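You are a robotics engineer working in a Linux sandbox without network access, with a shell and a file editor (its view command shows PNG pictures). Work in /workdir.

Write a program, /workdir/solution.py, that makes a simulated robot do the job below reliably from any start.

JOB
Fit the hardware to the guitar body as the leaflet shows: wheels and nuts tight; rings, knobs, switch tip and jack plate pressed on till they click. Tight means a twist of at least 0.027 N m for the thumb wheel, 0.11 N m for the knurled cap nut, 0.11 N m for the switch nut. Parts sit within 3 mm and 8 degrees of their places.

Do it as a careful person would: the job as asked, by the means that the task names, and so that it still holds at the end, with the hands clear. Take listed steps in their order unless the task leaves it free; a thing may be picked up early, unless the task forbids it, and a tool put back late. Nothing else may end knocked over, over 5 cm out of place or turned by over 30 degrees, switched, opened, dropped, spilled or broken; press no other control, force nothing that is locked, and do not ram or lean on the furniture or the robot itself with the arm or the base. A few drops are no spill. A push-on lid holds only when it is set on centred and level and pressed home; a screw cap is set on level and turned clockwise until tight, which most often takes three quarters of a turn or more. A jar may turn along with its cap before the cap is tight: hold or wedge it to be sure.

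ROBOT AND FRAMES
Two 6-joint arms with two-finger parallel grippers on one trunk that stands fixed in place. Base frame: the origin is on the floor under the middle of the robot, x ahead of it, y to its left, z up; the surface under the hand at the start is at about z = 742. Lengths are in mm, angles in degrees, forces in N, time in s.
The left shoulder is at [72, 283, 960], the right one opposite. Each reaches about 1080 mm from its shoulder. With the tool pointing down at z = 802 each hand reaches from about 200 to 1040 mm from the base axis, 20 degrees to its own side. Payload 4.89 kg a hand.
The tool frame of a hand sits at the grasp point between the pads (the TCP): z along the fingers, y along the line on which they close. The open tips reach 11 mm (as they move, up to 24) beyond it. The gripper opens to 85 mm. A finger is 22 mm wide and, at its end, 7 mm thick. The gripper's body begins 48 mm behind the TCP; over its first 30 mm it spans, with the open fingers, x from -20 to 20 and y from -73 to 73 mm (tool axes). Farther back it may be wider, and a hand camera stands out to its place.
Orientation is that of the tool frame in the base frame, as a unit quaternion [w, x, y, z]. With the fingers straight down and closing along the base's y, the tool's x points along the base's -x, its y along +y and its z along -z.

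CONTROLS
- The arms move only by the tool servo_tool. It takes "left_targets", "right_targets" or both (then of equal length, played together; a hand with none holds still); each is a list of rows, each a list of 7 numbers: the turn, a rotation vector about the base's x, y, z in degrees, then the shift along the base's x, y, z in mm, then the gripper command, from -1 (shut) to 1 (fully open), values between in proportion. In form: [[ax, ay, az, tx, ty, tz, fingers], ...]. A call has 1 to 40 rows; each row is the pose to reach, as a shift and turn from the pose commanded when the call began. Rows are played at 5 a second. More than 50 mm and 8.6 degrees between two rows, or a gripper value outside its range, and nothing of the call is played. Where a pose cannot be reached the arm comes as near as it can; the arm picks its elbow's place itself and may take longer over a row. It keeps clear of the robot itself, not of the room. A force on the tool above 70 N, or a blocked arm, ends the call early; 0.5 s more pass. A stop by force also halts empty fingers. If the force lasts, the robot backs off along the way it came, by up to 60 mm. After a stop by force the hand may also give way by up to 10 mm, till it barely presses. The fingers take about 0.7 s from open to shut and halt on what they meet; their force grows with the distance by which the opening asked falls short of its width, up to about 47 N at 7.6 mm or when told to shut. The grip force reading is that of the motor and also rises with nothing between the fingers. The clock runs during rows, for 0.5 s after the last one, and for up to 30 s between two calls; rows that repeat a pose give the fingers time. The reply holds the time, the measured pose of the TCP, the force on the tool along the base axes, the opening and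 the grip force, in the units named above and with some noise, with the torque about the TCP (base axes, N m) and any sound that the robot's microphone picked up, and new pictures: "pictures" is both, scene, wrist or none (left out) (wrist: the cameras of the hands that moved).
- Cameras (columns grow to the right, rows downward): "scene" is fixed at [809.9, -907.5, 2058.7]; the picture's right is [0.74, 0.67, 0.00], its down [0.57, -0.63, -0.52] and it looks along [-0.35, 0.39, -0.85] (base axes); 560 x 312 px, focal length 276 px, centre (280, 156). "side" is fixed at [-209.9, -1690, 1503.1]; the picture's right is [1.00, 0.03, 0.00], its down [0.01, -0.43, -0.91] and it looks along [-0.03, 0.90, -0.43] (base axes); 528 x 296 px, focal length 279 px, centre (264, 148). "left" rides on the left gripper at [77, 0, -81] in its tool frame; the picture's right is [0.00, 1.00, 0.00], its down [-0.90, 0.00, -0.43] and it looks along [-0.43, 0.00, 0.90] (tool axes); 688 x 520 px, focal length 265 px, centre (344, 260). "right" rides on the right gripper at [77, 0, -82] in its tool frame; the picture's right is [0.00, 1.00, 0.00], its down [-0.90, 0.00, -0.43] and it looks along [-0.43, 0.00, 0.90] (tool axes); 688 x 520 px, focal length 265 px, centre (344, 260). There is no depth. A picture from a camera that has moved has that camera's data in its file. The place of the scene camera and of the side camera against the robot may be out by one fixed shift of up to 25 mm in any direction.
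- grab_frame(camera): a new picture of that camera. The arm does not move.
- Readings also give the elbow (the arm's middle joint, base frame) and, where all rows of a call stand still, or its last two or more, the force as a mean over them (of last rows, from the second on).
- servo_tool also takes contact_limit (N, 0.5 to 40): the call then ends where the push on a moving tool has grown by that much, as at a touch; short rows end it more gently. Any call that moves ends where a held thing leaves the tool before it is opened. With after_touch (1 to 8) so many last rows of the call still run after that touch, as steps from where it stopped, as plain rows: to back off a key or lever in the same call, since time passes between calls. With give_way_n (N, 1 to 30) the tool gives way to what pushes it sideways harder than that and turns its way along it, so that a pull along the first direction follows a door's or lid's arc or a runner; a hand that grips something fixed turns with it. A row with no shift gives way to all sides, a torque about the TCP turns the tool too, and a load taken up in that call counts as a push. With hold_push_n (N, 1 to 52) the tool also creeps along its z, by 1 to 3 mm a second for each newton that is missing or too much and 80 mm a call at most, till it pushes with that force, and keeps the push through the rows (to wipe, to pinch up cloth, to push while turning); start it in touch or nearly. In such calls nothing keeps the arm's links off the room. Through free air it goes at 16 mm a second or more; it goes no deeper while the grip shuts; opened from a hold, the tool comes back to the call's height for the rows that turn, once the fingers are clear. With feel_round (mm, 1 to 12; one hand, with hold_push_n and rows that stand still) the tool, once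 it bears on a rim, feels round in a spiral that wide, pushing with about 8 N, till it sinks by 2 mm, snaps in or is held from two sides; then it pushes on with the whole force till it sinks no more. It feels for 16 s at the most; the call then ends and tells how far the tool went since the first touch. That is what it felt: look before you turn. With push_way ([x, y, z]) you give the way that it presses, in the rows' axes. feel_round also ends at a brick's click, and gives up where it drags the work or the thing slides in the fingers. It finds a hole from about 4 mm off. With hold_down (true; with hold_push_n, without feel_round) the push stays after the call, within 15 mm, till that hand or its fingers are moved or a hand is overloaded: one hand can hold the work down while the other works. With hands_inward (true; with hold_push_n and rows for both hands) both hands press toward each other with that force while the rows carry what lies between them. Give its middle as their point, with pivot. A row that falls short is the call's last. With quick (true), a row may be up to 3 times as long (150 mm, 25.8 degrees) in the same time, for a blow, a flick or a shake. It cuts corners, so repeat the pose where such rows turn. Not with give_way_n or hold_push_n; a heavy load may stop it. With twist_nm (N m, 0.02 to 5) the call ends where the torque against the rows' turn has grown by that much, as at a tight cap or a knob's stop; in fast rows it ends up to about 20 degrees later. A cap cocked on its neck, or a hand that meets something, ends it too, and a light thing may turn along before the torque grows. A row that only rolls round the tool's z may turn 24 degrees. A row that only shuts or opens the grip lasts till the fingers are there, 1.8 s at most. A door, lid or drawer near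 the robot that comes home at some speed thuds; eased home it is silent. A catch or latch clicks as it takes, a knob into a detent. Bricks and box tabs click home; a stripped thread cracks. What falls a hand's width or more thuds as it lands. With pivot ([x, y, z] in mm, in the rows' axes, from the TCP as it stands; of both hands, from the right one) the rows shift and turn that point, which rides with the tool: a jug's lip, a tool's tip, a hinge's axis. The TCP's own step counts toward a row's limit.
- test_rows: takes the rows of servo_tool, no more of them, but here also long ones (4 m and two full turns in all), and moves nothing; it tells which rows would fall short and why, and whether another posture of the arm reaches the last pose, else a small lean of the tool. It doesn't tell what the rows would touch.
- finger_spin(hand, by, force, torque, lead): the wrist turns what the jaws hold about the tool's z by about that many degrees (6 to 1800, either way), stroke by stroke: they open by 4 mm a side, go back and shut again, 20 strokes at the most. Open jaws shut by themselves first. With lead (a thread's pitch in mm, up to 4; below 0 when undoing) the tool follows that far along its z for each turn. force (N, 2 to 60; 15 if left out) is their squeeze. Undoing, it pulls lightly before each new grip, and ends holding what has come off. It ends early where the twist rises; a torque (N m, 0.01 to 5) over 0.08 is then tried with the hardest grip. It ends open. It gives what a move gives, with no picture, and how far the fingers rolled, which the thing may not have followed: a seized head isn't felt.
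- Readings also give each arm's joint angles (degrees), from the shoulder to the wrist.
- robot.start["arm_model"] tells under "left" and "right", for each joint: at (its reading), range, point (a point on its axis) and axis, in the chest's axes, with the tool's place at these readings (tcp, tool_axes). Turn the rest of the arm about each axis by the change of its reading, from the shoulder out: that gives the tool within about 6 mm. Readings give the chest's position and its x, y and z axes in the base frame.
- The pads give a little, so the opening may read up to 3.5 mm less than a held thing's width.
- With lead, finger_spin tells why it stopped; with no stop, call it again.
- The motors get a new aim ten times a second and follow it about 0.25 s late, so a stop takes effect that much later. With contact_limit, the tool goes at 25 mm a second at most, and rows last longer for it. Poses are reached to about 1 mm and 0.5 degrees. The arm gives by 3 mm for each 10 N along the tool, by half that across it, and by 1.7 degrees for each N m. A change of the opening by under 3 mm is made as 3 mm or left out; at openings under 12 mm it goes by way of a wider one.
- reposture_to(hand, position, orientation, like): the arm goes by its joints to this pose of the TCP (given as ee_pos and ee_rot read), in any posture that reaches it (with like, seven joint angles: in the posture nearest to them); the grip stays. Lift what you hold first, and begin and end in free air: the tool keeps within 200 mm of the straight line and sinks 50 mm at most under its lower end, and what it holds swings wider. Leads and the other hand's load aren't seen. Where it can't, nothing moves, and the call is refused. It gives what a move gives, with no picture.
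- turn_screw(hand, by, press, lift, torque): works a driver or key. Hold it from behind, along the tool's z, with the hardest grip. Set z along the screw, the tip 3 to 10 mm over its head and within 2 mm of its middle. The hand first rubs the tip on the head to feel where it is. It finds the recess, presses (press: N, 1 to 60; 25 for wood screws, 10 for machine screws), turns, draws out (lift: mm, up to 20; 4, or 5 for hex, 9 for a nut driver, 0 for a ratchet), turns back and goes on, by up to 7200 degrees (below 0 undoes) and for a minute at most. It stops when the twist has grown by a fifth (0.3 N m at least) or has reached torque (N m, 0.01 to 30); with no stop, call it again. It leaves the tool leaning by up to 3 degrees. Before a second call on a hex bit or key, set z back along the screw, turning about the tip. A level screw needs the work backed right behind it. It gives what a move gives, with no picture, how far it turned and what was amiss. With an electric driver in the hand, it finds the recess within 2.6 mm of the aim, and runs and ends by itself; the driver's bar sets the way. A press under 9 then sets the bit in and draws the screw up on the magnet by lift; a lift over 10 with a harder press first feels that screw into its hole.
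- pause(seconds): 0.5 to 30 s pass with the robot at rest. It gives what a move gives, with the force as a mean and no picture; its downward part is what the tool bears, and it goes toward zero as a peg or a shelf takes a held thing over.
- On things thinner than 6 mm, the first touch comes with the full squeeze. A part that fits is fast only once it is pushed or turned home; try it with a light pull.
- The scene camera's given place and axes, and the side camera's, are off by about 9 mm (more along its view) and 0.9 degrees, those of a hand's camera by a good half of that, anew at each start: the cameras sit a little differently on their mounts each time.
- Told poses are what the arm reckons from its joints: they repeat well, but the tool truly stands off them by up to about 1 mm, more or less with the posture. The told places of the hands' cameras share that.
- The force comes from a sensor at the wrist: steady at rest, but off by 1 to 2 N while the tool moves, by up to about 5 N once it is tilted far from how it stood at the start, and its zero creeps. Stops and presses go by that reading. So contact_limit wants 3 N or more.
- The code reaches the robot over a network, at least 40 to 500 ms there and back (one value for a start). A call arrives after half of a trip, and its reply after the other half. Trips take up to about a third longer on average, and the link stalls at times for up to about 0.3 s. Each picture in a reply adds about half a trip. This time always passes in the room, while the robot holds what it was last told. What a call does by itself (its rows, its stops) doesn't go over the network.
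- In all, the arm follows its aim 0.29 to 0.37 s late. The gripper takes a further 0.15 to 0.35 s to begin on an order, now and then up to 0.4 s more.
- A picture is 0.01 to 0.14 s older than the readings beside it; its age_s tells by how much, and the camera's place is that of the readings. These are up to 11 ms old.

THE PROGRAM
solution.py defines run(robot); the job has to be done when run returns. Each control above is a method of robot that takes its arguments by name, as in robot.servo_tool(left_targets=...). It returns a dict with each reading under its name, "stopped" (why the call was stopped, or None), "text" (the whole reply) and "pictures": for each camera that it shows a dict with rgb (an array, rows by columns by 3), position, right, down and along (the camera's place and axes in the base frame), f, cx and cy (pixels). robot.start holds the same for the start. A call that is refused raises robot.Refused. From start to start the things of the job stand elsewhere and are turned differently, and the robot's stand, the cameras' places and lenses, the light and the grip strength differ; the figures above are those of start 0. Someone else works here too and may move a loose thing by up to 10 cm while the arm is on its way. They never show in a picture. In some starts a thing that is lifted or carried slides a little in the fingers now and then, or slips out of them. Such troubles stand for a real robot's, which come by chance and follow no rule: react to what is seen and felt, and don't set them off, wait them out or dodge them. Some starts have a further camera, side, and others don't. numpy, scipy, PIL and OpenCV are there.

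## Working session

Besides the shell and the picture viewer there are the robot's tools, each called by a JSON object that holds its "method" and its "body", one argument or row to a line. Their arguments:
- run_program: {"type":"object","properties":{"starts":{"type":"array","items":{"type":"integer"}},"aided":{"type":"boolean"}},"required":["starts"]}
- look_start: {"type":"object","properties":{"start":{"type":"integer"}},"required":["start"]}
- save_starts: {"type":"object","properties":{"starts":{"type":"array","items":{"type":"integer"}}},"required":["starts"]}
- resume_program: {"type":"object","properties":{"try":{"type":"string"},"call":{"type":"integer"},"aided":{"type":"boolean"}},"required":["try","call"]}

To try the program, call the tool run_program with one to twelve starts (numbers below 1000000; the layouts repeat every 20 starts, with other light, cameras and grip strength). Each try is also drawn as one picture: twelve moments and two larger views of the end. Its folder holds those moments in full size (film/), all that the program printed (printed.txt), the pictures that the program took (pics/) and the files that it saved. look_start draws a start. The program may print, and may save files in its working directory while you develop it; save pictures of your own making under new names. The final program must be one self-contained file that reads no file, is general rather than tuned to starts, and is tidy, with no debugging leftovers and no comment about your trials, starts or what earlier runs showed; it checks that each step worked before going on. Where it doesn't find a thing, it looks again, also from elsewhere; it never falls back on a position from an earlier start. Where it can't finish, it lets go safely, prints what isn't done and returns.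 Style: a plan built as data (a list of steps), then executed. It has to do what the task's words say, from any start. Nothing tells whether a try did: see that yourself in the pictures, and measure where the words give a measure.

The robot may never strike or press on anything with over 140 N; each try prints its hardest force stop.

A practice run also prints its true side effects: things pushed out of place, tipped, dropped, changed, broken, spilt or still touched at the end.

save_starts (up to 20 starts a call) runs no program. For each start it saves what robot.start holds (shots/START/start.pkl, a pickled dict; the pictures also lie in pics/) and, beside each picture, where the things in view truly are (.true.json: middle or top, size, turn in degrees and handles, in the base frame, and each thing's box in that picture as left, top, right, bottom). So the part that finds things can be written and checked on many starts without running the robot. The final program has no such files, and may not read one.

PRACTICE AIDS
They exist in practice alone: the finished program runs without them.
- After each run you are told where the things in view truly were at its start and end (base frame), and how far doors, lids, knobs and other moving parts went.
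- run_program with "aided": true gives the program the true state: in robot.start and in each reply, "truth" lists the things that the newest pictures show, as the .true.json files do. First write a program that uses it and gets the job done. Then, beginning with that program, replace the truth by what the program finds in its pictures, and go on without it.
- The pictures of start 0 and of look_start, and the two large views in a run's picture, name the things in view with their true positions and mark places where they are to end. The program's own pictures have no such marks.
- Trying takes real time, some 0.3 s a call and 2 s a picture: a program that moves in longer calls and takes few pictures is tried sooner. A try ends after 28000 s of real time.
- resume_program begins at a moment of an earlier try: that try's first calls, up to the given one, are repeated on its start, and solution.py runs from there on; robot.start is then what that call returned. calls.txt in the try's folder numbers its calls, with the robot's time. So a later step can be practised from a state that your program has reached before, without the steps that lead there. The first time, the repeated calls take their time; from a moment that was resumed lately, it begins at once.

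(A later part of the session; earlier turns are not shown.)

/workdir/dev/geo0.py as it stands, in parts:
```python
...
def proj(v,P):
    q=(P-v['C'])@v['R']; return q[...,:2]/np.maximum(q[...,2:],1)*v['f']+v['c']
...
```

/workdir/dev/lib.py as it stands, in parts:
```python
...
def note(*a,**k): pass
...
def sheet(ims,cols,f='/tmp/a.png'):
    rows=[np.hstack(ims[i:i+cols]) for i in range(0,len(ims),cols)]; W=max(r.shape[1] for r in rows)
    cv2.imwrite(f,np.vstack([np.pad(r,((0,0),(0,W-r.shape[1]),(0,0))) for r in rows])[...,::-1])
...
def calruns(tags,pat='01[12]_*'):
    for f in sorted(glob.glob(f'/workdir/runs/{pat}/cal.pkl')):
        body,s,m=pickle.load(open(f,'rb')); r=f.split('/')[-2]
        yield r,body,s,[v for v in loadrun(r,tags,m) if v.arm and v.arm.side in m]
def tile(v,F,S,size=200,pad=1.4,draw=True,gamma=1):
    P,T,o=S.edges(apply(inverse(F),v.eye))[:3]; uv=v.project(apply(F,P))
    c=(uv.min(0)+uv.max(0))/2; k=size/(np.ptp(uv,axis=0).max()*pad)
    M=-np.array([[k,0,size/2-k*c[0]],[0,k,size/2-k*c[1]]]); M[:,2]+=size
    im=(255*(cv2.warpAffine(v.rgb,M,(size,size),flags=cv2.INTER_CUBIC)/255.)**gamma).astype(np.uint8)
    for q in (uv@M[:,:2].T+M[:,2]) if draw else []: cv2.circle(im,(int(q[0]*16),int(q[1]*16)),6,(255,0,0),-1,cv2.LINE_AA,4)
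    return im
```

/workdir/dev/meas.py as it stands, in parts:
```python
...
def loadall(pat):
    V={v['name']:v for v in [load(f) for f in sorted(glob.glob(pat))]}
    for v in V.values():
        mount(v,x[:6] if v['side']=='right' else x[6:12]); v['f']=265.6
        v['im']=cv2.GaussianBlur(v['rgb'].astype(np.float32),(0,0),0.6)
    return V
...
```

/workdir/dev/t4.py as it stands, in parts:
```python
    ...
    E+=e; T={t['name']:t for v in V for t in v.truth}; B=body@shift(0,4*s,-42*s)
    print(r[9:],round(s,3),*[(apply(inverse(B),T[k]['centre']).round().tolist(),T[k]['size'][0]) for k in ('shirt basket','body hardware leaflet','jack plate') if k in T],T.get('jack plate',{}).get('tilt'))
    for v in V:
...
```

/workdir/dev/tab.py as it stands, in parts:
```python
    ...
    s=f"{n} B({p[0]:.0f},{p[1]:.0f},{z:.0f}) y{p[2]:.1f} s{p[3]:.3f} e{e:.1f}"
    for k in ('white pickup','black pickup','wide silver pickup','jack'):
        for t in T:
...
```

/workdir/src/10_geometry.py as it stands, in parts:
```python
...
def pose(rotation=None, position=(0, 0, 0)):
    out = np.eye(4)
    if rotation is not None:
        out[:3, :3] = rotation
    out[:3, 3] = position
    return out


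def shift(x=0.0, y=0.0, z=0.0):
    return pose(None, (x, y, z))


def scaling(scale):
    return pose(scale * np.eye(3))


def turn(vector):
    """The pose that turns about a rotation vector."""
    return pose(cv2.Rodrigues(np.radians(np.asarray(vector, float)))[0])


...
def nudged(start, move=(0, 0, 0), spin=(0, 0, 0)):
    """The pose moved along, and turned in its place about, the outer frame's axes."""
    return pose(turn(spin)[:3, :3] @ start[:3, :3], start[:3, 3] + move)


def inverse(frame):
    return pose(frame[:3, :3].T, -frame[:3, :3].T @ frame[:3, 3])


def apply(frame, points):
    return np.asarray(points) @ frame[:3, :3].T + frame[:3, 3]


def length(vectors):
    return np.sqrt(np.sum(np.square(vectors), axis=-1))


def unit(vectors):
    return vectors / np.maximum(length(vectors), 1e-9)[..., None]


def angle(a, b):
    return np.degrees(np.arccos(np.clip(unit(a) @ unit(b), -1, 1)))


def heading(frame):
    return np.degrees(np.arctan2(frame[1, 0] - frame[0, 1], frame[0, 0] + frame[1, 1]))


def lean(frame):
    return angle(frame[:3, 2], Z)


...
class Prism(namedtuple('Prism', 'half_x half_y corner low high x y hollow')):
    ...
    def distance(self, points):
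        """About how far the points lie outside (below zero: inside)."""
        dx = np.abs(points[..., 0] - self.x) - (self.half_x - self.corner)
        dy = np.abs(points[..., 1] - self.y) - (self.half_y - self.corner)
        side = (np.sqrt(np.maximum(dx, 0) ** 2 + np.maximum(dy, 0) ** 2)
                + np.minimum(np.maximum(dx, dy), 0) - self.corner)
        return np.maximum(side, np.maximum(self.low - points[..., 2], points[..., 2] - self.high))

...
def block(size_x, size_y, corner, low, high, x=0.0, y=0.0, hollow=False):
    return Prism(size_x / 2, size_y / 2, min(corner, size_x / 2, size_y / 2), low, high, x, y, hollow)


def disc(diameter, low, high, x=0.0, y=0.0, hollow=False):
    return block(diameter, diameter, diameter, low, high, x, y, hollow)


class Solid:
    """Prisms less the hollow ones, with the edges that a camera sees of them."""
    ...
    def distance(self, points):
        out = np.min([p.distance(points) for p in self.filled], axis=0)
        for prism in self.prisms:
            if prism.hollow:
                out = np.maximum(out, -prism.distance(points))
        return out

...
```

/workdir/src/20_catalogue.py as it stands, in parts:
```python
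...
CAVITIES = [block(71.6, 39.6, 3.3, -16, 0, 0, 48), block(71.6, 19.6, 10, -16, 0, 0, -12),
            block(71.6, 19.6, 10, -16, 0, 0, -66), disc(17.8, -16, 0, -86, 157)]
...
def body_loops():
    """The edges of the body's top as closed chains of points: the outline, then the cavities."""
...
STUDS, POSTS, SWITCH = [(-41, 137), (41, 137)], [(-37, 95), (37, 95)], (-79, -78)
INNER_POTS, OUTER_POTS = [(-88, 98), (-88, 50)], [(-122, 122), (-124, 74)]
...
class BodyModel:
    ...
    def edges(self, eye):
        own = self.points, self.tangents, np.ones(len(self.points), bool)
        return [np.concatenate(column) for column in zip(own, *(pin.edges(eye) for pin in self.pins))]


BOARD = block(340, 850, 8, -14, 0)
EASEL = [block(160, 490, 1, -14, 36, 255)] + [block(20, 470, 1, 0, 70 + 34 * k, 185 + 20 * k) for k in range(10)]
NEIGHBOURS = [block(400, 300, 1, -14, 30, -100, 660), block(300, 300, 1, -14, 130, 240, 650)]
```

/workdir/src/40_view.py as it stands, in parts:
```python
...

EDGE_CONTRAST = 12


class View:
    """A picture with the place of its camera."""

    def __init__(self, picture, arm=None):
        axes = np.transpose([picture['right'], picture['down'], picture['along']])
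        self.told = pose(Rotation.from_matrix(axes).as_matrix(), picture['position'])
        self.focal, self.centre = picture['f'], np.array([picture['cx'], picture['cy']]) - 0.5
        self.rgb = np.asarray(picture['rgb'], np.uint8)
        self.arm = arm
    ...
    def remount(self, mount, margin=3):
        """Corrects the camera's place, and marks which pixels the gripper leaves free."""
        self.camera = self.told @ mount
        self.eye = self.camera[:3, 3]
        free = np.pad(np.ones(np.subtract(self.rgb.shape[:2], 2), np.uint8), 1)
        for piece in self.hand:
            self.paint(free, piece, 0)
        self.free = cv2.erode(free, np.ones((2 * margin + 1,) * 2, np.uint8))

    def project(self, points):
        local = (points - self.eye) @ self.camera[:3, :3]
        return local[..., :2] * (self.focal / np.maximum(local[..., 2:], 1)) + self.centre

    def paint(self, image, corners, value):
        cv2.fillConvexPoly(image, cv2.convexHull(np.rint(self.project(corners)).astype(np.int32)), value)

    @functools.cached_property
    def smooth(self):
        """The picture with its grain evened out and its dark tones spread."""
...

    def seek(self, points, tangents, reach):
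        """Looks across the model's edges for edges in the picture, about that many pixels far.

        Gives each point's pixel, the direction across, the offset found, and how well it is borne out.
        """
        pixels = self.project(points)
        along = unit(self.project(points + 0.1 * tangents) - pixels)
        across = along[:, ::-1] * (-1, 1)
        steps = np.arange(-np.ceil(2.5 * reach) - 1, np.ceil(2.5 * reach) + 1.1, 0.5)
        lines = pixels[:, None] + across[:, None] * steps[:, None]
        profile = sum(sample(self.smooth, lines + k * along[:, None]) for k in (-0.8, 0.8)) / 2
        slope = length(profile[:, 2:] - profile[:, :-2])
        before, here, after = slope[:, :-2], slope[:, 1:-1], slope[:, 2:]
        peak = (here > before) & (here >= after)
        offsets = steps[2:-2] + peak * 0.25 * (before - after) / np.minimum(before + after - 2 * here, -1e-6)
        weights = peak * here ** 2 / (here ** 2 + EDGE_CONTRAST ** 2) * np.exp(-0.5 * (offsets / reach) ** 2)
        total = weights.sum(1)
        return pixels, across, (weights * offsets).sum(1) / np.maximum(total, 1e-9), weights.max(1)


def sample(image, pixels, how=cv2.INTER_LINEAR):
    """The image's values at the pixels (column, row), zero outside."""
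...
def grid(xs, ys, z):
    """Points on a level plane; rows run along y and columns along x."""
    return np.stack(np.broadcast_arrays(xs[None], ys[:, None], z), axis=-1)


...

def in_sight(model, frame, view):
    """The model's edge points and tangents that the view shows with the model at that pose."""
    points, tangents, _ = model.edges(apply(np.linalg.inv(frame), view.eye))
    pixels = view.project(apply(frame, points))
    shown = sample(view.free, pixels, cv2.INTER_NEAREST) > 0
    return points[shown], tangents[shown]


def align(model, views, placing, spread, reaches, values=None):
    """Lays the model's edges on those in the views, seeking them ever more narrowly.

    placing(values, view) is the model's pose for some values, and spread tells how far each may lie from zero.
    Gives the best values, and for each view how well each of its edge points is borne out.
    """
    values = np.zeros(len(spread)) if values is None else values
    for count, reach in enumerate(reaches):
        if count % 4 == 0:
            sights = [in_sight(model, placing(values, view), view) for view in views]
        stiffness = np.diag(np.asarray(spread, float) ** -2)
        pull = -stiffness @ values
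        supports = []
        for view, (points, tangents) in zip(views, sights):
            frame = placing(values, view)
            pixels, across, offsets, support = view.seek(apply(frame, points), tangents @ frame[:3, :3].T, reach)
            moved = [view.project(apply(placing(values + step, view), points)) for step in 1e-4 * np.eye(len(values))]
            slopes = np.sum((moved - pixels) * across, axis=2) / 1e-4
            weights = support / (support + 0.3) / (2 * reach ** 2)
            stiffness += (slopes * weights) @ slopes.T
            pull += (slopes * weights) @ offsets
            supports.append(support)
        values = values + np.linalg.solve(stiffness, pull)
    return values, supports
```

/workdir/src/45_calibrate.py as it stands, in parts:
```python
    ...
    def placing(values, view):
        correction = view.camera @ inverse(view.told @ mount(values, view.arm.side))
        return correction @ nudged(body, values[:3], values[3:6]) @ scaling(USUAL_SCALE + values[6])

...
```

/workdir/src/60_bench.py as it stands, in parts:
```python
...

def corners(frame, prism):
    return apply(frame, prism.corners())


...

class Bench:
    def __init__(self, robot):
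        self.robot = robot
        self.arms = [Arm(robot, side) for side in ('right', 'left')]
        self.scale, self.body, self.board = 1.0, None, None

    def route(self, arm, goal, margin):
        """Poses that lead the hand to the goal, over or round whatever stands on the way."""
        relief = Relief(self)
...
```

View /tmp/a.png

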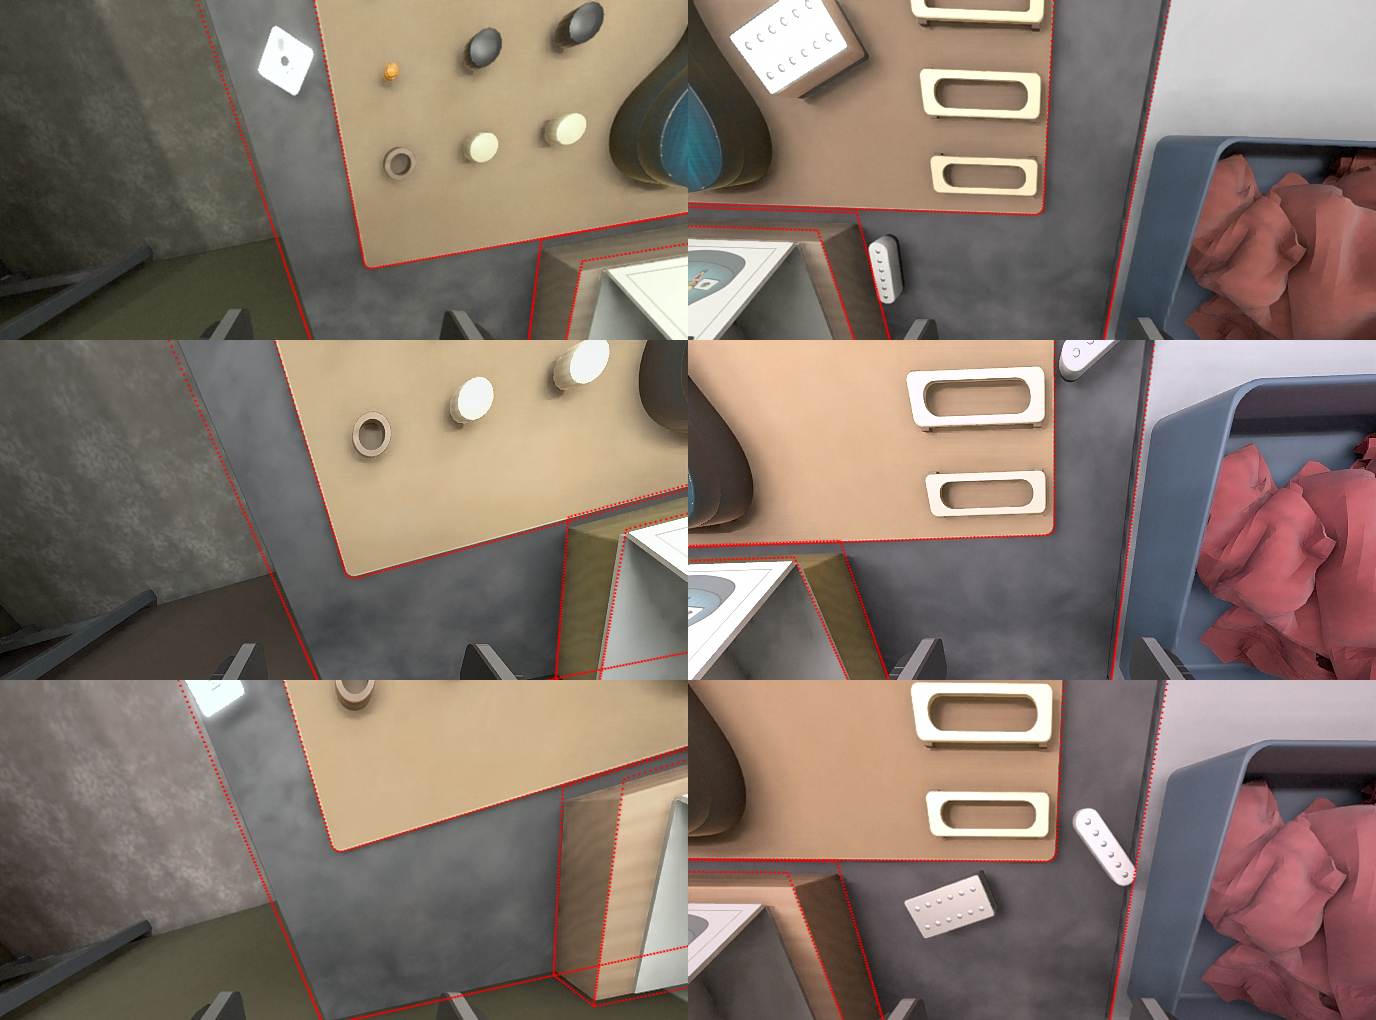

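```bash
cd /workdir; python3 - <<'E'
s=open('src/20_catalogue.py').read()
s=s[:s.index('BOARD = block')]+'''BOARD = block(340, 850, 8, -14, 0)

# The furniture keeps its size. It is given from the board's middle, with heights above the table.
TABLE = block(555, 940, 1, -1, 0, 62)
EASEL_BASE = block(170, 440, 1, 0, 50, 256)
LEAFLET = [block(10, 430, 1, 50, 67 + 17 * k, 175 + 10 * k) for k in range(18)]
NEIGHBOURS = [block(450, 300, 1, 0, 45, -160, 635), block(240, 320, 1, 0, 90, 200, 637)]

# across:  the width between the pads, which close along the part's x
# tips:    how high above the part's foot the fingertips are to be
# turns:   in how many turns about its z the part looks the same (0: in all)
# rests:   the turns about its y in which it can lie
# shade:   1 for a light part, -1 for a dark one, 0 for one that mirrors
Kind = namedtuple('Kind', 'name prisms across tips turns rests shade')


def poles(*rows):
    return [disc(4.6, 25.9, 26.2, x, 10.4 * (k - 2.5)) for x in rows for k in range(6)]


NARROW_PICKUP = [block(18, 70, 9, 0, 7.5), block(18, 70, 9, 7.5, 26), *poles(0)]
KNOB = [disc(21.2, 0, 14.4)]

TAILPIECE = Kind('tailpiece', [block(18, 99, 9, 0, 6.6), block(14, 60, 3, 6.6, 12.3),
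                               disc(8.7, 0, 6.6, 0, -41, True), disc(8.7, 0, 6.6, 0, 41, True)],
                 18, 1, 2, (0, 90, 180), 0)
WHEEL = Kind('thumb wheel', [disc(16.1, 0, 5), disc(4.3, 0, 5, hollow=True)], 16.6, 0.3, 0, (0, 90), 0)
BRIDGE = Kind('bridge', [block(12, 85, 4, 0, 8), block(3.3, 61, 0.5, 8, 11.5),
                         disc(4.8, 0, 8, 0, -37, True), disc(4.8, 0, 8, 0, 37, True)],
              12, 1, 2, (0, 90, 180), 0)
CAP_NUT = Kind('cap nut', [disc(14.7, 0, 13.7), disc(8.4, 0, 10, hollow=True)], 15.2, 7.5, 0, (0, 90, 180), 0)
SILVER_PICKUP = Kind('silver pickup', [block(38, 70, 2.5, 0, 26), *poles(-9.5, 9.5)], 38, 18.5, 2, (0, 90, 180), 0)
BLACK_PICKUP = Kind('black pickup', NARROW_PICKUP, 18, 18.5, 2, (0, 90, 180), -1)
WHITE_PICKUP = Kind('white pickup', NARROW_PICKUP, 18, 18.5, 2, (0, 90, 180), 1)
WIDE_RING = Kind('wide ring', [block(50, 90, 5, 0, 5), block(39.7, 71.6, 3.3, 0, 5, hollow=True)], 50, 1.3, 2, (0,), 1)
NARROW_RING = Kind('narrow ring', [block(30, 90, 5, 0, 5), block(19.6, 71.6, 10, 0, 5, hollow=True)],
                   30, 1.3, 2, (0,), 1)
JACK_PLATE = Kind('jack plate', [block(34, 34, 4, 14.5, 16.2), disc(16, 0, 14.5), disc(12.5, 16.2, 18.6),
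                                 disc(6.4, 12, 18.6, hollow=True)], 34, 13, 4, (0, 35, 170), 0)
WASHER = Kind('switch washer', [disc(33.6, 0, 1.6), disc(12.4, 0, 1.6, hollow=True)], 34, -1.3, 0, (0,), 1)
SWITCH_NUT = Kind('switch nut', [disc(18.2, 0, 5.8), disc(12.3, 0, 5.8, hollow=True)], 18.7, 1.8, 0, (0, 90), 0)
SWITCH_TIP = Kind('switch tip', [disc(9.3, 0, 12.6), disc(7.6, 12.6, 15), disc(4, 0, 8, hollow=True)],
                  9.8, 3, 0, (0, 90), 0)
CREAM_KNOB = Kind('cream knob', KNOB + [disc(7, 0, 11, hollow=True)], 21.4, 3, 0, (0, 90, 180), 1)
BLACK_KNOB = CREAM_KNOB._replace(name='black knob', shade=-1)
'''
open('src/20_catalogue.py','w').write(s)
E
cat > src/50_search.py <<'E'


# ---------------------------------------------------------------- finding loose parts

class Shape(Solid):
    """A kind of part at its present size."""

    def __init__(self, kind, scale):
        super().__init__(kind.prisms, scale)
        self.kind, self.across, self.tips = kind, kind.across * scale, kind.tips * scale
        self.hull = np.vstack([prism.corners() for prism in self.filled[:3]])
        inside = np.random.default_rng(0).uniform(self.hull.min(0), self.hull.max(0), (400, 3))
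        self.core = inside[(self.distance(inside) < -0.3) & (inside[:, 2] > self.middle[2])][:12]

    @functools.cached_property
    def aspects(self):
        """Directions all round the part, and for each some edge points and tangents seen from there."""
        height = np.linspace(-1, 1, 120)
        around = np.arange(120) * np.pi * (3 - np.sqrt(5))
        ways = np.c_[np.sqrt(1 - height ** 2)[:, None] * np.c_[np.cos(around), np.sin(around)], height]
        table = []
        for way in ways:
            points, tangents, outline = self.edges(self.middle + 200 * way)
            share = np.cumsum(1 + outline)
            chosen = np.searchsorted(share, (np.arange(64) + 0.5) / 64 * share[-1])
            table.append(np.vstack([points[chosen] - self.middle, self.core - self.middle, tangents[chosen]]))
        return ways, np.array(table, np.float32).transpose(0, 2, 1).copy()

    def likeness(self, views, relief, turns, middles, blur):
        """How well the views bear out the part at many poses, each a rotation and the place of its middle."""
        ways, table = self.aspects
        total, weight = np.zeros((2, len(middles)))
        for view in views:
            seen = np.flatnonzero(sample(view.free, view.project(middles)) & ~relief.hides(middles + 3 * Z, view.eye))
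            towards = np.einsum('nij,ni->nj', turns[seen], view.eye - middles[seen])
            local = (view.camera[:3, :3].T @ turns[seen]).astype(np.float32) @ table[np.argmax(towards @ ways.T, 1)]
            local[:, :, :-64] += ((middles[seen] - view.eye) @ view.camera[:3, :3])[..., None]
            plane = local[:, :2, :-64] / np.maximum(local[:, 2:, :-64], 1)
            pixels = plane.transpose(0, 2, 1) * view.focal + view.centre.astype(np.float32)
            dx, dy = (local[:, :2, -64:] - plane[..., :64] * local[:, 2:, -64:]).transpose(1, 0, 2)
            field = sample(view.field(blur), pixels)
            match = (field[:, :64, 0] * (dy * dy - dx * dx) - field[:, :64, 1] * 2 * dx * dy) / (dx * dx + dy * dy + 1e-3)
            shown = field[:, :64, 3].mean(1)
            wrong_shade = np.maximum(0.3 - self.kind.shade * field[:, 64:, 2].mean(1), 0) * abs(self.kind.shade)
            total[seen] += np.clip(match, -0.2, 1).mean(1) - 0.3 * wrong_shade * shown
            weight[seen] += shown
        return total / (weight + 0.3)

    def search(self, views, relief, spots, random):
        """Poses in which the part may lie about the spots, with their likeness, the best first."""
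        count = int(np.clip(len(spots) * 40, 4000, 80000))
        middles = spots[random.integers(len(spots), size=count)] + random.uniform(-3, 3, (count, 3))
        lies = np.c_[random.choice((0, *self.kind.rests), count), random.uniform(0, 360, count)]
        ground, normals = relief.footing(middles, random.random(count) < 0.5)
        turns = (Rotation.from_rotvec(np.cross(Z, normals)) * Rotation.from_euler('yz', lies, degrees=True)).as_matrix()
        middles[:, 2] = ground - np.min(np.einsum('nij,ni->nj', turns, normals) @ (self.hull - self.middle)[::3].T, 1)
        scores = np.concatenate([self.likeness(views, relief, turns[k:k + 2000], middles[k:k + 2000], 3.5)
                                 for k in range(0, count, 2000)])
        for keep, blur, step in ((150, 3.5, 2.5), (80, 2, 1.8), (60, 2, 1.4), (40, 2, 1), (30, 1, 0.8), (20, 1, 0.5)):
            chosen = self.distinct(turns, middles, scores, keep)
            turns, middles = turns[chosen], middles[chosen]
            for _ in range(2):
                moves, spins = random.normal(0, step, (2, len(chosen), 24, 3)) * (np.arange(24) > 0)[:, None]
                turns = Rotation.from_rotvec(spins.reshape(-1, 3) / 22).as_matrix() @ np.repeat(turns, 24, 0)
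                middles = (middles[:, None] + moves).reshape(-1, 3)
                scores = self.likeness(views, relief, turns, middles, blur) - self.unrest(relief, turns, middles)
                best = scores.reshape(-1, 24).argmax(1) + 24 * np.arange(len(chosen))
                turns, middles, scores = turns[best], middles[best], scores[best]
        return [(scores[k], pose(turns[k], middles[k]) @ shift(*-self.middle))
                for k in self.distinct(turns, middles, scores, 6)]

    def unrest(self, relief, turns, middles):
        """A penalty for poses in which the part would float, sink in or lie askew."""
        corners = middles[:, None] + (self.hull - self.middle)[::3] * 0.9 @ turns.transpose(0, 2, 1)
        gap = np.min(corners[..., 2] - relief.ground(corners), axis=1) - 1
        leans = np.degrees(np.arccos(np.clip(turns[:, 2, 2], -1, 1)))
        askew = np.abs(leans[:, None] - self.kind.rests).min(1)
        return 0.01 * np.maximum(np.abs(gap) - 2, 0) + 0.001 * askew

    def distinct(self, turns, middles, scores, count):
        """The indices of the best poses, leaving out those that are much like a better one."""
        order, chosen = np.argsort(-scores)[:3000], []
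        while len(order) and len(chosen) < count:
            chosen.append(order[0])
            agreement = np.sum(turns[order] * turns[order[0]], axis=1)
            alike = (length(middles[order] - middles[order[0]]) < 6) & (agreement[:, 2] > 0.93)
            order = order[~(alike & ((np.abs(agreement[:, 1]) > 0.96) | (self.kind.turns == 0)))]
        return chosen
E
python3 - <<'E'
s=open('/workdir/src/40_view.py').read()
s=s.replace('''    def seek(self''','''    def field(self, blur):
        """For each pixel: the doubled direction of the edges near it (two layers), its lightness, and if it is free."""
        if blur not in self.fields:
            directions = cv2.GaussianBlur(self.ridges, (0, 0), blur) * (blur * 2.5)
            lightness = np.clip((cv2.cvtColor(self.rgb, cv2.COLOR_RGB2GRAY) - np.float32(95)) / 35, -1, 1)
            self.fields[blur] = np.dstack([directions, lightness, self.free]) * self.free[..., None]
        return self.fields[blur]

    @functools.cached_property
    def ridges(self):
        """The picture's edges, one pixel thin, as vectors at twice the angle of their normals."""
        dx, dy = (cv2.Sobel(self.smooth, -1, *order, scale=1 / 8) for order in ((1, 0), (0, 1)))
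        doubled = np.dstack([np.sum(dx * dx - dy * dy, 2), np.sum(2 * dx * dy, 2)])
        power = length(doubled)
        normal = np.arctan2(doubled[..., 1], doubled[..., 0]) / 2
        pixels = np.dstack(np.indices(power.shape, np.float32)[::-1])
        beside = [cv2.remap(power, pixels + way * np.dstack([np.cos(normal), np.sin(normal)]), None, cv2.INTER_LINEAR)
                  for way in (1, -1)]
        crest = (power >= np.maximum(*beside)) * self.free
        return doubled * (crest / (power + FAINT_CONTRAST ** 2))[..., None]

    def seek(self''')
s=s.replace("EDGE_CONTRAST = 12","EDGE_CONTRAST, FAINT_CONTRAST = 12, 5")
s=s.replace("        self.eye = self.camera[:3, 3]\n","        self.eye, self.fields = self.camera[:3, 3], {}\n")
s=s.replace('''def in_sight(model, frame, view):''','''def in_sight(model, frame, view, relief):''')
s=s.replace('''    pixels = view.project(apply(frame, points))
    shown = sample(view.free, pixels, cv2.INTER_NEAREST) > 0
''','''    shown = sample(view.free, view.project(apply(frame, points)), cv2.INTER_NEAREST) > 0
    if relief:
        shown &= ~relief.hides(apply(frame, points), view.eye)
''')
s=s.replace("reaches, values=None):","reaches, values=None, relief=None):").replace("in_sight(model, placing(values, view), view)","in_sight(model, placing(values, view), view, relief)")
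open('/workdir/src/40_view.py','w').write(s)
s=open('/workdir/src/60_bench.py').read()
a=s.index('def corners(frame'); b=s.index('class Bench')
s=s[:a]+s[b:]
open('/workdir/src/60_bench.py','w').write(s)
E
cat > src/55_relief.py <<'E'


class Relief:
    """The heights of the bench and of the things on it, each given by its corners, on a grid of 1 mm."""

    def __init__(self, board, body, scale, things):
        self.frame = shift(350, 650) @ inverse(board)
        table = board @ shift(z=BOARD.low * scale)
        self.floor = np.full((1300, 800), table[2, 3], np.float32)
        self.raise_to(self.floor, [apply(board, BOARD.corners() * scale), apply(table, EASEL_BASE.corners())])
        loops = [self.cells(apply(body, loop * scale)) for loop in body_loops()]
        cv2.fillPoly(self.floor, [loops[0][:-59]], body[2, 3] + CAVITIES[0].low * scale)
        cv2.fillPoly(self.floor, loops, body[2, 3])
        self.widened = {0: self.floor.copy()}
        self.raise_to(self.widened[0], things + [apply(table, prism.corners()) for prism in LEAFLET + NEIGHBOURS])

    def raise_to(self, heights, things):
        for corners in sorted(things, key=lambda corners: corners[:, 2].max()):
            cv2.fillConvexPoly(heights, cv2.convexHull(self.cells(corners)), corners[:, 2].max())

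    def cells(self, points):
        return np.rint(points @ self.frame[:2, :3].T + self.frame[:2, 3]).astype(np.int32)

    def read(self, heights, points):
        cells = self.cells(points)
        return heights[np.clip(cells[..., 1], 0, 1299), np.clip(cells[..., 0], 0, 799)]

    def ground(self, points):
        """The height of the table, board or body under each point."""
        return self.read(self.floor, points)

    def footing(self, points, astride):
        """The height and normal of what a part would lie on; where astride, it leans across steps."""
        around = np.array([self.ground(points + 14 * way) for way in (X, Y, -X, -Y)])
        slopes = np.clip((around[2:] - around[:2]).T / 34, -0.6, 0.6) * astride[:, None]
        heights = np.where(astride, (around.min(0) + around.max(0)) / 2, self.ground(points))
        return heights, unit(np.c_[slopes, np.ones(len(points))])

    def height(self, points, margin=0):
        """The greatest height within the margin round each point."""
        if margin not in self.widened:
            form = cv2.MORPH_ELLIPSE if margin < 8 else cv2.MORPH_RECT
            self.widened[margin] = cv2.dilate(self.widened[0], cv2.getStructuringElement(form, (2 * margin + 1,) * 2))
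        return self.read(self.widened[margin], points)

    def clearance(self, points, margin):
        return np.min(points[..., 2] - self.height(points, margin), axis=-1)

    def hides(self, points, eye):
        steps = np.array([0.03, 0.06, 0.1, 0.15, 0.2, 0.27, 0.4, 0.6])[:, None]
        return self.clearance(points[:, None] + steps * (eye - points)[:, None], 0) < 0
E
cat > src/90_plan.py <<'E'


# ---------------------------------------------------------------- the plan

# rack:  where on the board the part is kept, or None for one that lies loose
# place: where on the body it goes; meets and seat: its foot's height as it first meets its place, and at home
Step = namedtuple('Step', 'kind rack place meets seat finish')

PLAN = [
    Step(TAILPIECE, (-117.4, 310), (0, 137), 18, 3.5, 'lay'),
    Step(WHEEL, (-125, -250), POSTS[1], 16.6, 2.2, 'screw'),
    Step(WHEEL, (-125, -315), POSTS[0], 16.6, 2.2, 'screw'),
    Step(BRIDGE, (-65.4, 310), (0, 95), 16.6, 7.2, 'lay'),
    Step(CAP_NUT, (-60, -250), STUDS[1], 18, 10.1, 'screw'),
    Step(CAP_NUT, (-60, -315), STUDS[0], 18, 10.1, 'screw'),
    Step(SILVER_PICKUP, None, (0, 48), 0, -16, 'lay'),
    Step(BLACK_PICKUP, None, (0, -12), 0, -16, 'lay'),
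    Step(WHITE_PICKUP, None, (0, -66), 0, -16, 'lay'),
    Step(WIDE_RING, (6.5, 372.6), (0, 48), 10, 0, 'press'),
    Step(NARROW_RING, (75.3, 372.6), (0, -12), 10, 0, 'press'),
    Step(NARROW_RING, (135.3, 372.6), (0, -66), 10, 0, 'press'),
    Step(JACK_PLATE, (70, -380), (-86, 157), 0, -14.5, 'press'),
    Step(WASHER, (-125, -380), SWITCH, 22.2, 0, 'lay'),
    Step(SWITCH_NUT, (-60, -380), SWITCH, 22.2, 1.6, 'screw'),
    Step(SWITCH_TIP, (5, -380), SWITCH, 22.2, 14.5, 'press'),
    Step(CREAM_KNOB, (70, -250), OUTER_POTS[0], 14.1, 3, 'press'),
    Step(CREAM_KNOB, (70, -315), OUTER_POTS[1], 14.1, 3, 'press'),
    Step(BLACK_KNOB, (5, -250), INNER_POTS[0], 14.1, 3, 'press'),
    Step(BLACK_KNOB, (5, -315), INNER_POTS[1], 14.1, 3, 'press'),
]
E
cat > dev/t6.py <<'E'
from lib import *
rng=np.random.default_rng(1); ims=[]; OUT=[]
for r,body,s,V in calruns(('survey','close')):
    B=shift(*body[:3,3])@turn(Z*heading(body))@shift(0,4*s,-42*s); T={t['name']:t for v in V[::-1] for t in v.truth}
    things=[apply(B@scaling(s)@shift(*st.rack,7),p.corners()) for st in PLAN if st.rack and st.kind is not JACK_PLATE for p in st.kind.prisms[:2]]
    R=Relief(B,body,s,things); out=r[9:]; t0=time.time()
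    for k,name,sg in ((SILVER_PICKUP,'wide silver pickup',1),(WHITE_PICKUP,'white pickup',1),(BLACK_PICKUP,'black pickup',1),(JACK_PLATE,'jack plate',-1)):
        S=Shape(k,s); W=[v for v in V if v.tag=='survey' and apply(inverse(B),v.eye)[1]*sg>0]
        P=apply(B,grid(np.arange(-215,300,5),sg*np.arange(150,470,5),0).reshape(-1,3)); P=P[R.height(P)<B[2,3]+8]; P[:,2]=R.ground(P)+12
        act=0;n=0
        for v in W:
            px=v.project(P); ok=sample(v.free,px)&~R.hides(P,v.eye); act=act+ok*sample(cv2.GaussianBlur(length(v.ridges)**2,(0,0),8),px); n=n+ok
        act=act/(n+.3); P=P[act>np.percentile(act,65)]
        res=S.search(W,R,P,rng); c=np.array(T[name]['centre'])
        good=[x for x in res if length(apply(x[1],S.middle)-c)<9]; bad=[x for x in res if length(apply(x[1],S.middle)-c)>40]
        out+=f" |{name[:3]} {good[0][0] if good else 0:.2f}/{bad[0][0] if bad else 0:.2f}"
        C=[v for v in V if v.tag=='close '+name]
        if C:
            t=[t for v in C for t in v.truth if t['name']==name] or [T[name]]; c=np.array(t[0]['centre'])
            res=S.search(C,R,c+rng.normal(0,6,(150,3)),rng); F=res[0][1]; alt=[x[0] for x in res if angle(x[1][:3,2],F[:3,2])>50]
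            out+=f" c{res[0][0]:.2f}/{(alt or [0])[0]:.2f} e{length(apply(F,S.middle)-c):.0f},{lean(F)-t[0]['tilt']:.0f}"; OUT.append((r,name,F,[v.file for v in C]))
        for v in W+C: v.fields={}
    print(out.replace('0.','.'),f'{time.time()-t0:.0f}s',flush=True)
pickle.dump(OUT,open('/tmp/close.pkl','wb'))
E
cd dev; python3 t6.py
```

```text
3 |wid .57/.53 c.51/.36 e1,177 |whi .51/.51 c.47/.38 e1,2 |bla .37/.34 c.36/.35 e2,82 |jac .63/.33 c.60/.38 e1,2 10s
5 |wid .49/.53 c.49/.34 e1,123 |whi .00/.51 |bla .53/.39 c.60/.46 e1,2 |jac .54/.36 c.61/.35 e1,3 8s
100 |wid .00/.47 c.52/.41 e1,125 |whi .60/.41 c.53/.53 e1,179 |bla .49/.33 c.38/.36 e1,1 |jac .62/.37 c.64/.50 e1,2 9s
101 |wid .46/.48 c.46/.34 e1,179 |whi .46/.40 c.52/.43 e1,-1 |bla .47/.30 c.39/.39 e3,174 |jac .59/.37 c.61/.43 e1,3 10s
102 |wid .00/.56 c.54/.44 e1,178 |whi .53/.56 c.57/.52 e1,2 |bla .00/.38 c.52/.49 e1,3 |jac .61/.35 c.58/.39 e1,3 10s
103 |wid .53/.57 c.51/.37 e1,177 |whi .62/.57 c.46/.44 e1,2 |bla .52/.43 c.50/.41 e1,-2 |jac .64/.33 c.55/.36 e1,2 9s
104 |wid .55/.46 c.48/.38 e1,178 |whi .59/.39 c.56/.54 e0,2 |bla .52/.39 c.46/.33 e1,-4 |jac .61/.35 c.63/.49 e1,1 9s
105 |wid .53/.57 c.51/.40 e0,125 |whi .51/.45 c.52/.41 e1,1 |bla .50/.40 c.52/.50 e1,177 |jac .52/.31 c.59/.33 e0,3 9s
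106 |wid .61/.59 c.48/.37 e2,176 |whi .59/.47 c.57/.55 e1,2 |bla .41/.47 c.55/.48 e1,-1 |jac .61/.48 c.60/.37 e1,3 9s
107 |wid .50/.43 c.48/.40 e2,179 |whi .55/.32 c.49/.45 e1,-0 |bla .57/.35 c.56/.52 e1,1 |jac .62/.35 c.62/.37 e1,3 10s
108 |wid .53/.62 c.48/.39 e2,178 |whi .58/.38 c.57/.55 e1,1 |bla .46/.47 c.41/.38 e1,179 |jac .53/.38 c.57/.34 e0,3 9s
109 |wid .59/.56 c.50/.38 e1,177 |whi .63/.41 c.37/.31 e1,178 |bla .41/.34 c.41/.34 e1,1 |jac .64/.43 c.62/.38 e1,2 9sTraceback (most recent call last):
  File "/workdir/dev/t6.py", line 14, in <module>
    res=S.search(W,R,P,rng); c=np.array(T[name]['centre'])
                                        ~^^^^^^
KeyError: 'jack plate'
```

```bash
cd /workdir/dev
cat > t7.py <<'E'
from lib import *
ims=[]
for r,body,s,V in calruns(('close',),'012_start10[246]'):
    for k,name in ((SILVER_PICKUP,'wide silver pickup'),(WHITE_PICKUP,'white pickup'),(JACK_PLATE,'jack plate')):
        C=[v for v in V if v.tag=='close '+name]; t=[t for v in C for t in v.truth if t['name']==name][0]
        S=Shape(k,s); F=shift(*t['centre'][:2],t['foot_top_z'][0])@turn(Z*t['yaw'])
        x,su=align(Solid([p for p in k.prisms if p.half_x>3],s),C,lambda x,v:nudged(F,x[:3],x[3:]),[3,3,1,.01,.01,3],(3,2,2,1.5,1,1,.8,.8)); print(r,name,x,[round(a.mean(),2) for a in su])
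        F=nudged(F,x[:3],x[3:]); ims+=[tile(v,F,S,260,1.15,gamma=.8) for v in C[:2]]
sheet(ims,6)
E
python3 t7.py | sed 's/np.float64//g'
```

```text
012_start102 wide silver pickup [-0.57 -0.34 -0.2   0.   -0.   -0.19] [(0.51), (0.43), (0.33)]
012_start102 white pickup [-0.82  0.27 -0.3   0.   -0.    0.6 ] [(0.69), (0.79), (0.65)]
012_start102 jack plate [ 0.14 -0.18 -0.91 -0.   -0.   -0.29] [(0.64), (0.77), (0.66)]
012_start104 wide silver pickup [ 0.82 -0.66  0.48 -0.    0.    0.16] [(0.44), (0.45), (0.3)]
012_start104 white pickup [ 0.42  0.09  0.44  0.   -0.    0.22] [(0.78), (0.79), (0.71)]
012_start104 jack plate [ 0.92 -0.44 -0.2  -0.   -0.    0.07] [(0.68), (0.67), (0.71)]
012_start106 wide silver pickup [ 0.64  0.28  0.44 -0.   -0.   -0.17] [(0.45), (0.43), (0.36)]
012_start106 white pickup [ 0.3   0.54  1.49  0.   -0.   -0.51] [(0.71), (0.79), (0.8)]
012_start106 jack plate [ 0.34 -0.02  0.57 -0.   -0.   -0.27] [(0.64), (0.74), (0.67)]
```

View /tmp/a.png

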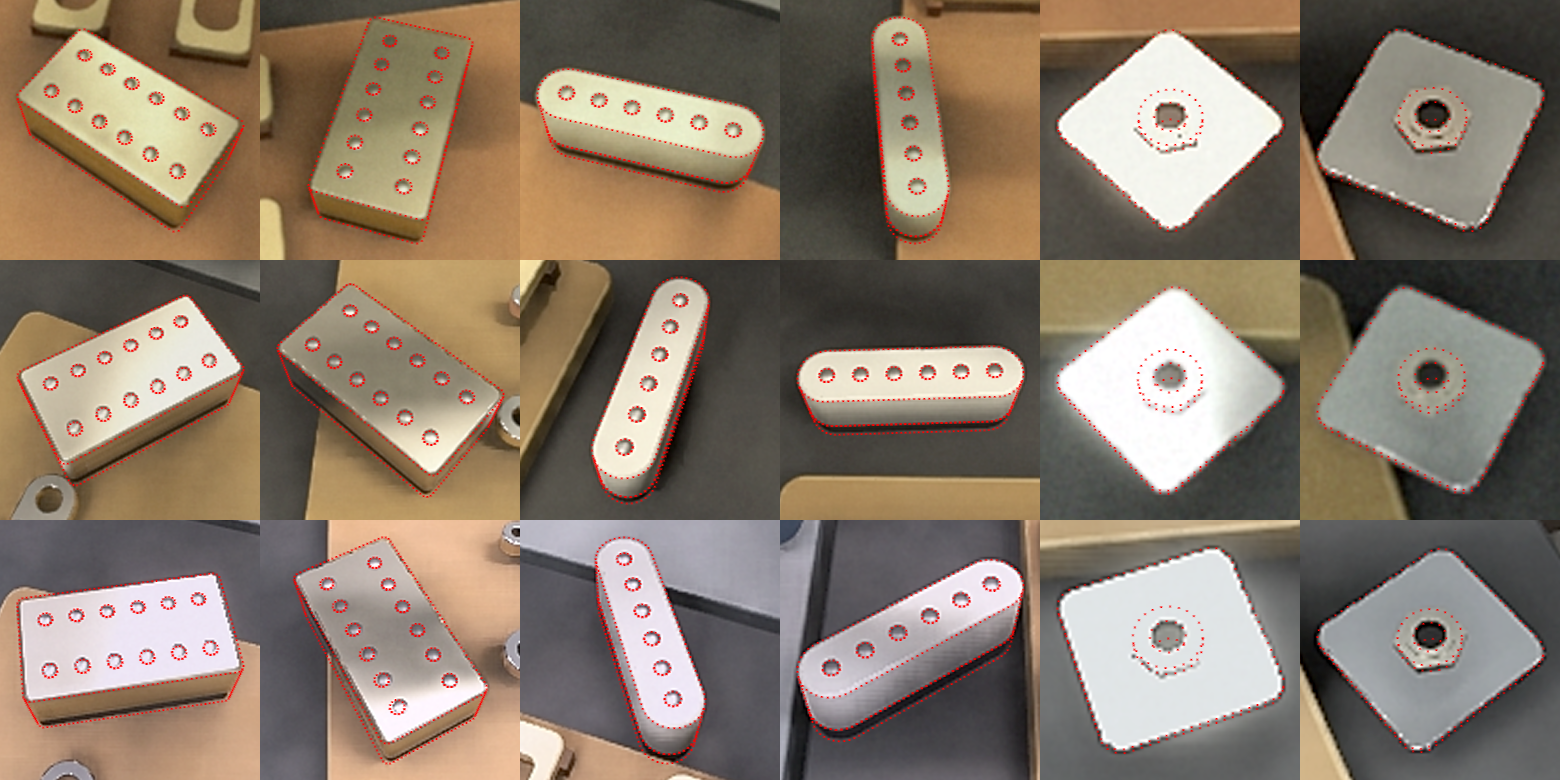

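```bash
cd /workdir; python3 - <<'E'
s=open('src/20_catalogue.py').read()
s=s.replace("""Kind = namedtuple('Kind', 'name prisms across tips turns rests shade')""","""# marks:   what tells its top from its foot where the form doesn't
Kind = namedtuple('Kind', 'name prisms across tips turns rests shade marks', defaults=[()])""")
s=s.replace("disc(4.6, 25.9, 26.2,","disc(4, 26, 26.1,")
s=s.replace("block(18, 70, 9, 7.5, 26), *poles(0)]","block(18, 70, 9, 7.5, 25.7)]")
s=s.replace("""[block(38, 70, 2.5, 0, 26), *poles(-9.5, 9.5)], 38, 18.5, 2, (0, 90, 180), 0)""","""[block(38, 70, 2.5, 0, 7.5), block(37.6, 69.6, 2.5, 7.5, 25.7)],
                     38, 18.5, 2, (0, 90, 180), 0, poles(-9.5, 9.5))""")
s=s.replace("(0, 90, 180), -1)","(0, 90, 180), -1, poles(0))").replace("18, 18.5, 2, (0, 90, 180), 1)","18, 18.5, 2, (0, 90, 180), 1, poles(0))")
s=s.replace("disc(12.5, 16.2, 18.6)","disc(11, 16.2, 18.6)")
open('src/20_catalogue.py','w').write(s)
s=open('src/40_view.py').read()
s=s.replace('''            directions = cv2.GaussianBlur(self.ridges, (0, 0), blur) * (blur * 2.5)
''','''            directions = cv2.GaussianBlur(self.ridges * self.open[..., None], (0, 0), blur) * (blur * GAIN)
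''')
s=s.replace("lightness, self.free]) * self.free[..., None]","lightness, self.open]) * self.open[..., None]").replace("and if it is free.","and if it is open.")
s=s.replace('''        self.eye, self.fields = self.camera[:3, 3], {}
''','''        self.eye = self.camera[:3, 3]
''')
s=s.replace('''np.uint8))

    def project''','''np.uint8))
        self.overlook([])

    def overlook(self, things):
        """Leaves open to a search only those free pixels that show none of these known things."""
        known = np.zeros_like(self.free)
        for corners in things:
            self.paint(known, corners, 1)
        self.open, self.fields = self.free & ~cv2.dilate(known, np.ones((5, 5), np.uint8)), {}

    def project''')
s=s.replace("class View:","GAIN = 2.5\nclass View:")
open('src/40_view.py','w').write(s)
s=open('src/50_search.py').read()
s=s.replace("total / (weight + 0.3)","total / (weight + 0.5)")
s+='''
    def right_way_up(self, views, relief, frame):
        """The pose, turned over if the marks of the part's top show on what was taken for its foot."""
        if not self.kind.marks:
            return frame

        def evidence(frame):
            facing = [view for view in views if angle(view.eye - apply(frame, self.marks.middle), frame[:3, 2]) < 75]
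            sights = [in_sight(self.marks, frame, view, relief) for view in facing]
            return sum(np.sum(view.seek(apply(frame, points), tangents @ frame[:3, :3].T, 1)[3] - 0.25)
                       for view, (points, tangents) in zip(facing, sights))

        note('marks', evidence(frame), evidence(frame @ shift(*self.middle) @ turn(180 * Y) @ shift(*-self.middle)))  # dev
        return max(frame, frame @ shift(*self.middle) @ turn(180 * Y) @ shift(*-self.middle), key=evidence)
'''
s=s.replace('''        self.hull = np''','''        self.marks = kind.marks and Solid(kind.marks, scale)
        self.hull = np''')
open('src/50_search.py','w').write(s)
E
cat > dev/t6.py <<'E'
import lib; from lib import *
for a in sys.argv[1:]: exec(a,lib.__dict__)
N={}
def nt(k,*a): N[k]=a
lib.note=nt
rng=np.random.default_rng(1); ims=[]; MS=[];MC=[]
KS=((SILVER_PICKUP,'wide silver pickup',1),(WHITE_PICKUP,'white pickup',1),(BLACK_PICKUP,'black pickup',1))
for r,body,s,V in calruns(('survey','close')):
    B=shift(*body[:3,3])@turn(Z*heading(body))@shift(0,4*s,-42*s); T={t['name']:t for v in V[::-1] for t in v.truth}
    things=[apply(B@scaling(s)@shift(*st.rack,7),p.corners()) for st in PLAN if st.rack and st.kind is not JACK_PLATE for p in st.kind.prisms[:2]+[st.kind.prisms[0]._replace(low=-7,half_x=st.kind.prisms[0].half_x+3)]]
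    R=Relief(B,body,s,things); out=r[9:]; t0=time.time(); SS={k.name:Shape(k,s) for k,_,_ in KS}
    for v in V: v.overlook(things)
    allc=np.array([T[n]['centre'] for _,n,_ in KS])
    for k,name,sg in KS:
        S=SS[k.name]; W=[v for v in V if v.tag=='survey' and apply(inverse(B),v.eye)[1]*sg>0]
        P=apply(B,grid(np.arange(-215,300,5),sg*np.arange(150,470,5),0).reshape(-1,3)); P=P[R.height(P)<B[2,3]+8]; P[:,2]=R.ground(P)+12
        act=0;n=0
        for v in W:
            px=v.project(P); ok=sample(v.free,px)&~R.hides(P,v.eye); act=act+ok*sample(cv2.GaussianBlur(length(v.ridges)**2*v.open,(0,0),10),px); n=n+ok
        act=act/(n+.3); P=P[act>np.percentile(act,65)]
        res=S.search(W,R,P,rng); c=np.array(T[name]['centre'])
        good=[x[0] for x in res if length(apply(x[1],S.middle)-c)<12]+[0]; bad=[x[0] for x in res if length(apply(x[1],S.middle)-allc).min()>35]+[0]
        out+=f" |{name[:3]} {good[0]:.2f}/{bad[0]:.2f}"; MS.append(good[0]-bad[0])
        C=[v for v in V if v.tag=='close '+name]
        if C:
            t=[t for v in C for t in v.truth if t['name']==name] or [T[name]]; c=np.array(t[0]['centre'])
            rs={n:S2.search(C,R,c+rng.normal(0,6,(150,3)),rng)[0] for n,S2 in SS.items()}; q,F=rs.pop(k.name); F=S.right_way_up(C,R,F); alt=max(x[0] for x in rs.values())
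            out+=f" c{q:.2f}/{alt:.2f} e{length(apply(F,S.middle)-c):.0f},{lean(F)-t[0]['tilt']:.0f} m{abs(N['marks'][0]-N['marks'][1]):.0f}"; MC.append(q-alt)
        for v in C: v.fields={}
    print(out.replace('0.','.'),f'{time.time()-t0:.0f}s',flush=True)
print(np.sort(MS)[:6],np.sort(MC)[:6],np.mean(MC))
E
cd dev; export OMP_NUM_THREADS=1; (python3 t6.py GAIN=3.8 | tail -1 > /tmp/b.txt &) ; python3 t6.py; sleep 5; cat /tmp/b.txt
```

```text
3 |wid .59/.36 c.54/.32 e0,3 m59 |whi .62/.00 c.56/.37 e1,1 m42 |bla .35/.32 c.34/.24 e3,84 m46 8s
5 |wid .47/.00 c.47/.20 e1,2 m201 |whi .53/.00 |bla .50/.00 c.58/.40 e1,0 m139 6s
100 |wid .44/.38 c.51/.33 e3,-5 m107 |whi .65/.00 c.59/.26 e1,3 m62 |bla .45/.31 c.33/.30 e3,3 m125 8s
101 |wid .51/.32 c.50/.27 e1,2 m72 |whi .54/.00 c.45/.23 e1,7 m57 |bla .50/.32 c.45/.23 e2,2 m29 8s
102 |wid .54/.00 c.54/.31 e1,2 m157 |whi .56/.00 c.51/.32 e1,2 m82 |bla .44/.00 c.54/.28 e1,2 m81 8s
103 |wid .60/.00 c.55/.32 e1,2 m167 |whi .67/.00 c.51/.44 e1,2 m42 |bla .49/.40 c.52/.30 e1,-3 m67 8s
104 |wid .48/.00 c.50/.29 e1,2 m185 |whi .66/.42 c.61/.37 e1,1 m119 |bla .50/.00 c.42/.26 e1,-2 m26 8s
105 |wid .43/.42 c.53/.33 e1,-3 m149 |whi .52/.00 c.58/.30 e1,0 m152 |bla .59/.39 c.50/.24 e1,4 m170 8s
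106 |wid .55/.43 c.48/.25 e0,1 m121 |whi .70/.43 c.65/.30 e2,2 m103 |bla .38/.37 c.52/.33 e1,1 m40 8s
107 |wid .55/.38 c.50/.26 e2,1 m181 |whi .61/.00 c.58/.32 e2,-1 m140 |bla .57/.40 c.53/.25 e2,3 m102 8s
108 |wid .53/.29 c.52/.32 e0,3 m174 |whi .64/.00 c.63/.35 e1,2 m126 |bla .49/.40 c.43/.27 e2,3 m92 8s
109 |wid .62/.33 c.54/.32 e1,1 m107 |whi .64/.41 c.36/.29 e1,5 m9 |bla .42/.38 c.39/.25 e1,4 m57 8s
110 |wid .46/.32 c.52/.29 e1,0 m25 |whi .45/.37 c.41/.28 e1,-6 m23 |bla .46/.32 c.34/.24 e2,5 m54 8s
111 |wid .49/.00 c.52/.30 e1,2 m98 |whi .64/.42 c.54/.38 e1,1 m86 |bla .53/.00 c.47/.36 e1,1 m148 8s
[0.   0.01 0.03 0.04 0.06 0.08] [0.03 0.07 0.08 0.1  0.1  0.11] 0.20195607732980397
[0.03 0.07 0.08 0.12 0.13 0.13] [0.04 0.05 0.09 0.1  0.11 0.11] 0.22647719366646876
```

```bash
cd /workdir/dev; cat > t8.py <<'E'
import sys; sys.path.insert(0,'/workdir/dev')
from meas import *
V=loadall('/workdir/runs/007_start0/*.pkl'); V.update(loadall('/workdir/runs/005_start0/*.pkl')); V.update(loadall('/workdir/runs/006_start0/?.pkl'))
B=shift(684,-39,755.9)@turn(Z*3.58); s=.965
def rails(a,y): return [block(a+8,6,.1,0,7,0,k*y) for k in (1,-1)]
rows=[]
for xy,pr,names in [((-117.4,310),rails(18,22),['knob_over','knob_done']),((-65.4,310),rails(12,22),['knob_over','knob_done']),((75.3,372.6),rails(30,40),None),((6.5,372.6),rails(50,40),None),((-125,-250),[disc(10,0,7),disc(3.3,7,12)],['a','b','c','d']),((-125,-380),[disc(16,0,7)],None)]:
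    F=B@shift(xy[0]*s,xy[1]*s); S=Solid(pr,s,1)
    vs=[V[n] for n in names] if names else sorted([v for v in V.values() if 40<proj(v,F[:3,3])[1]<290 and 60<proj(v,F[:3,3])[0]<620],key=lambda v:length(v['C']-F[:3,3]))[:2]
    rows+=[tile(v,F,S,200) for v in vs]
sheet([rows[:7],rows[7:]])
E
python3 t8.py
```

```text
(no output)
```

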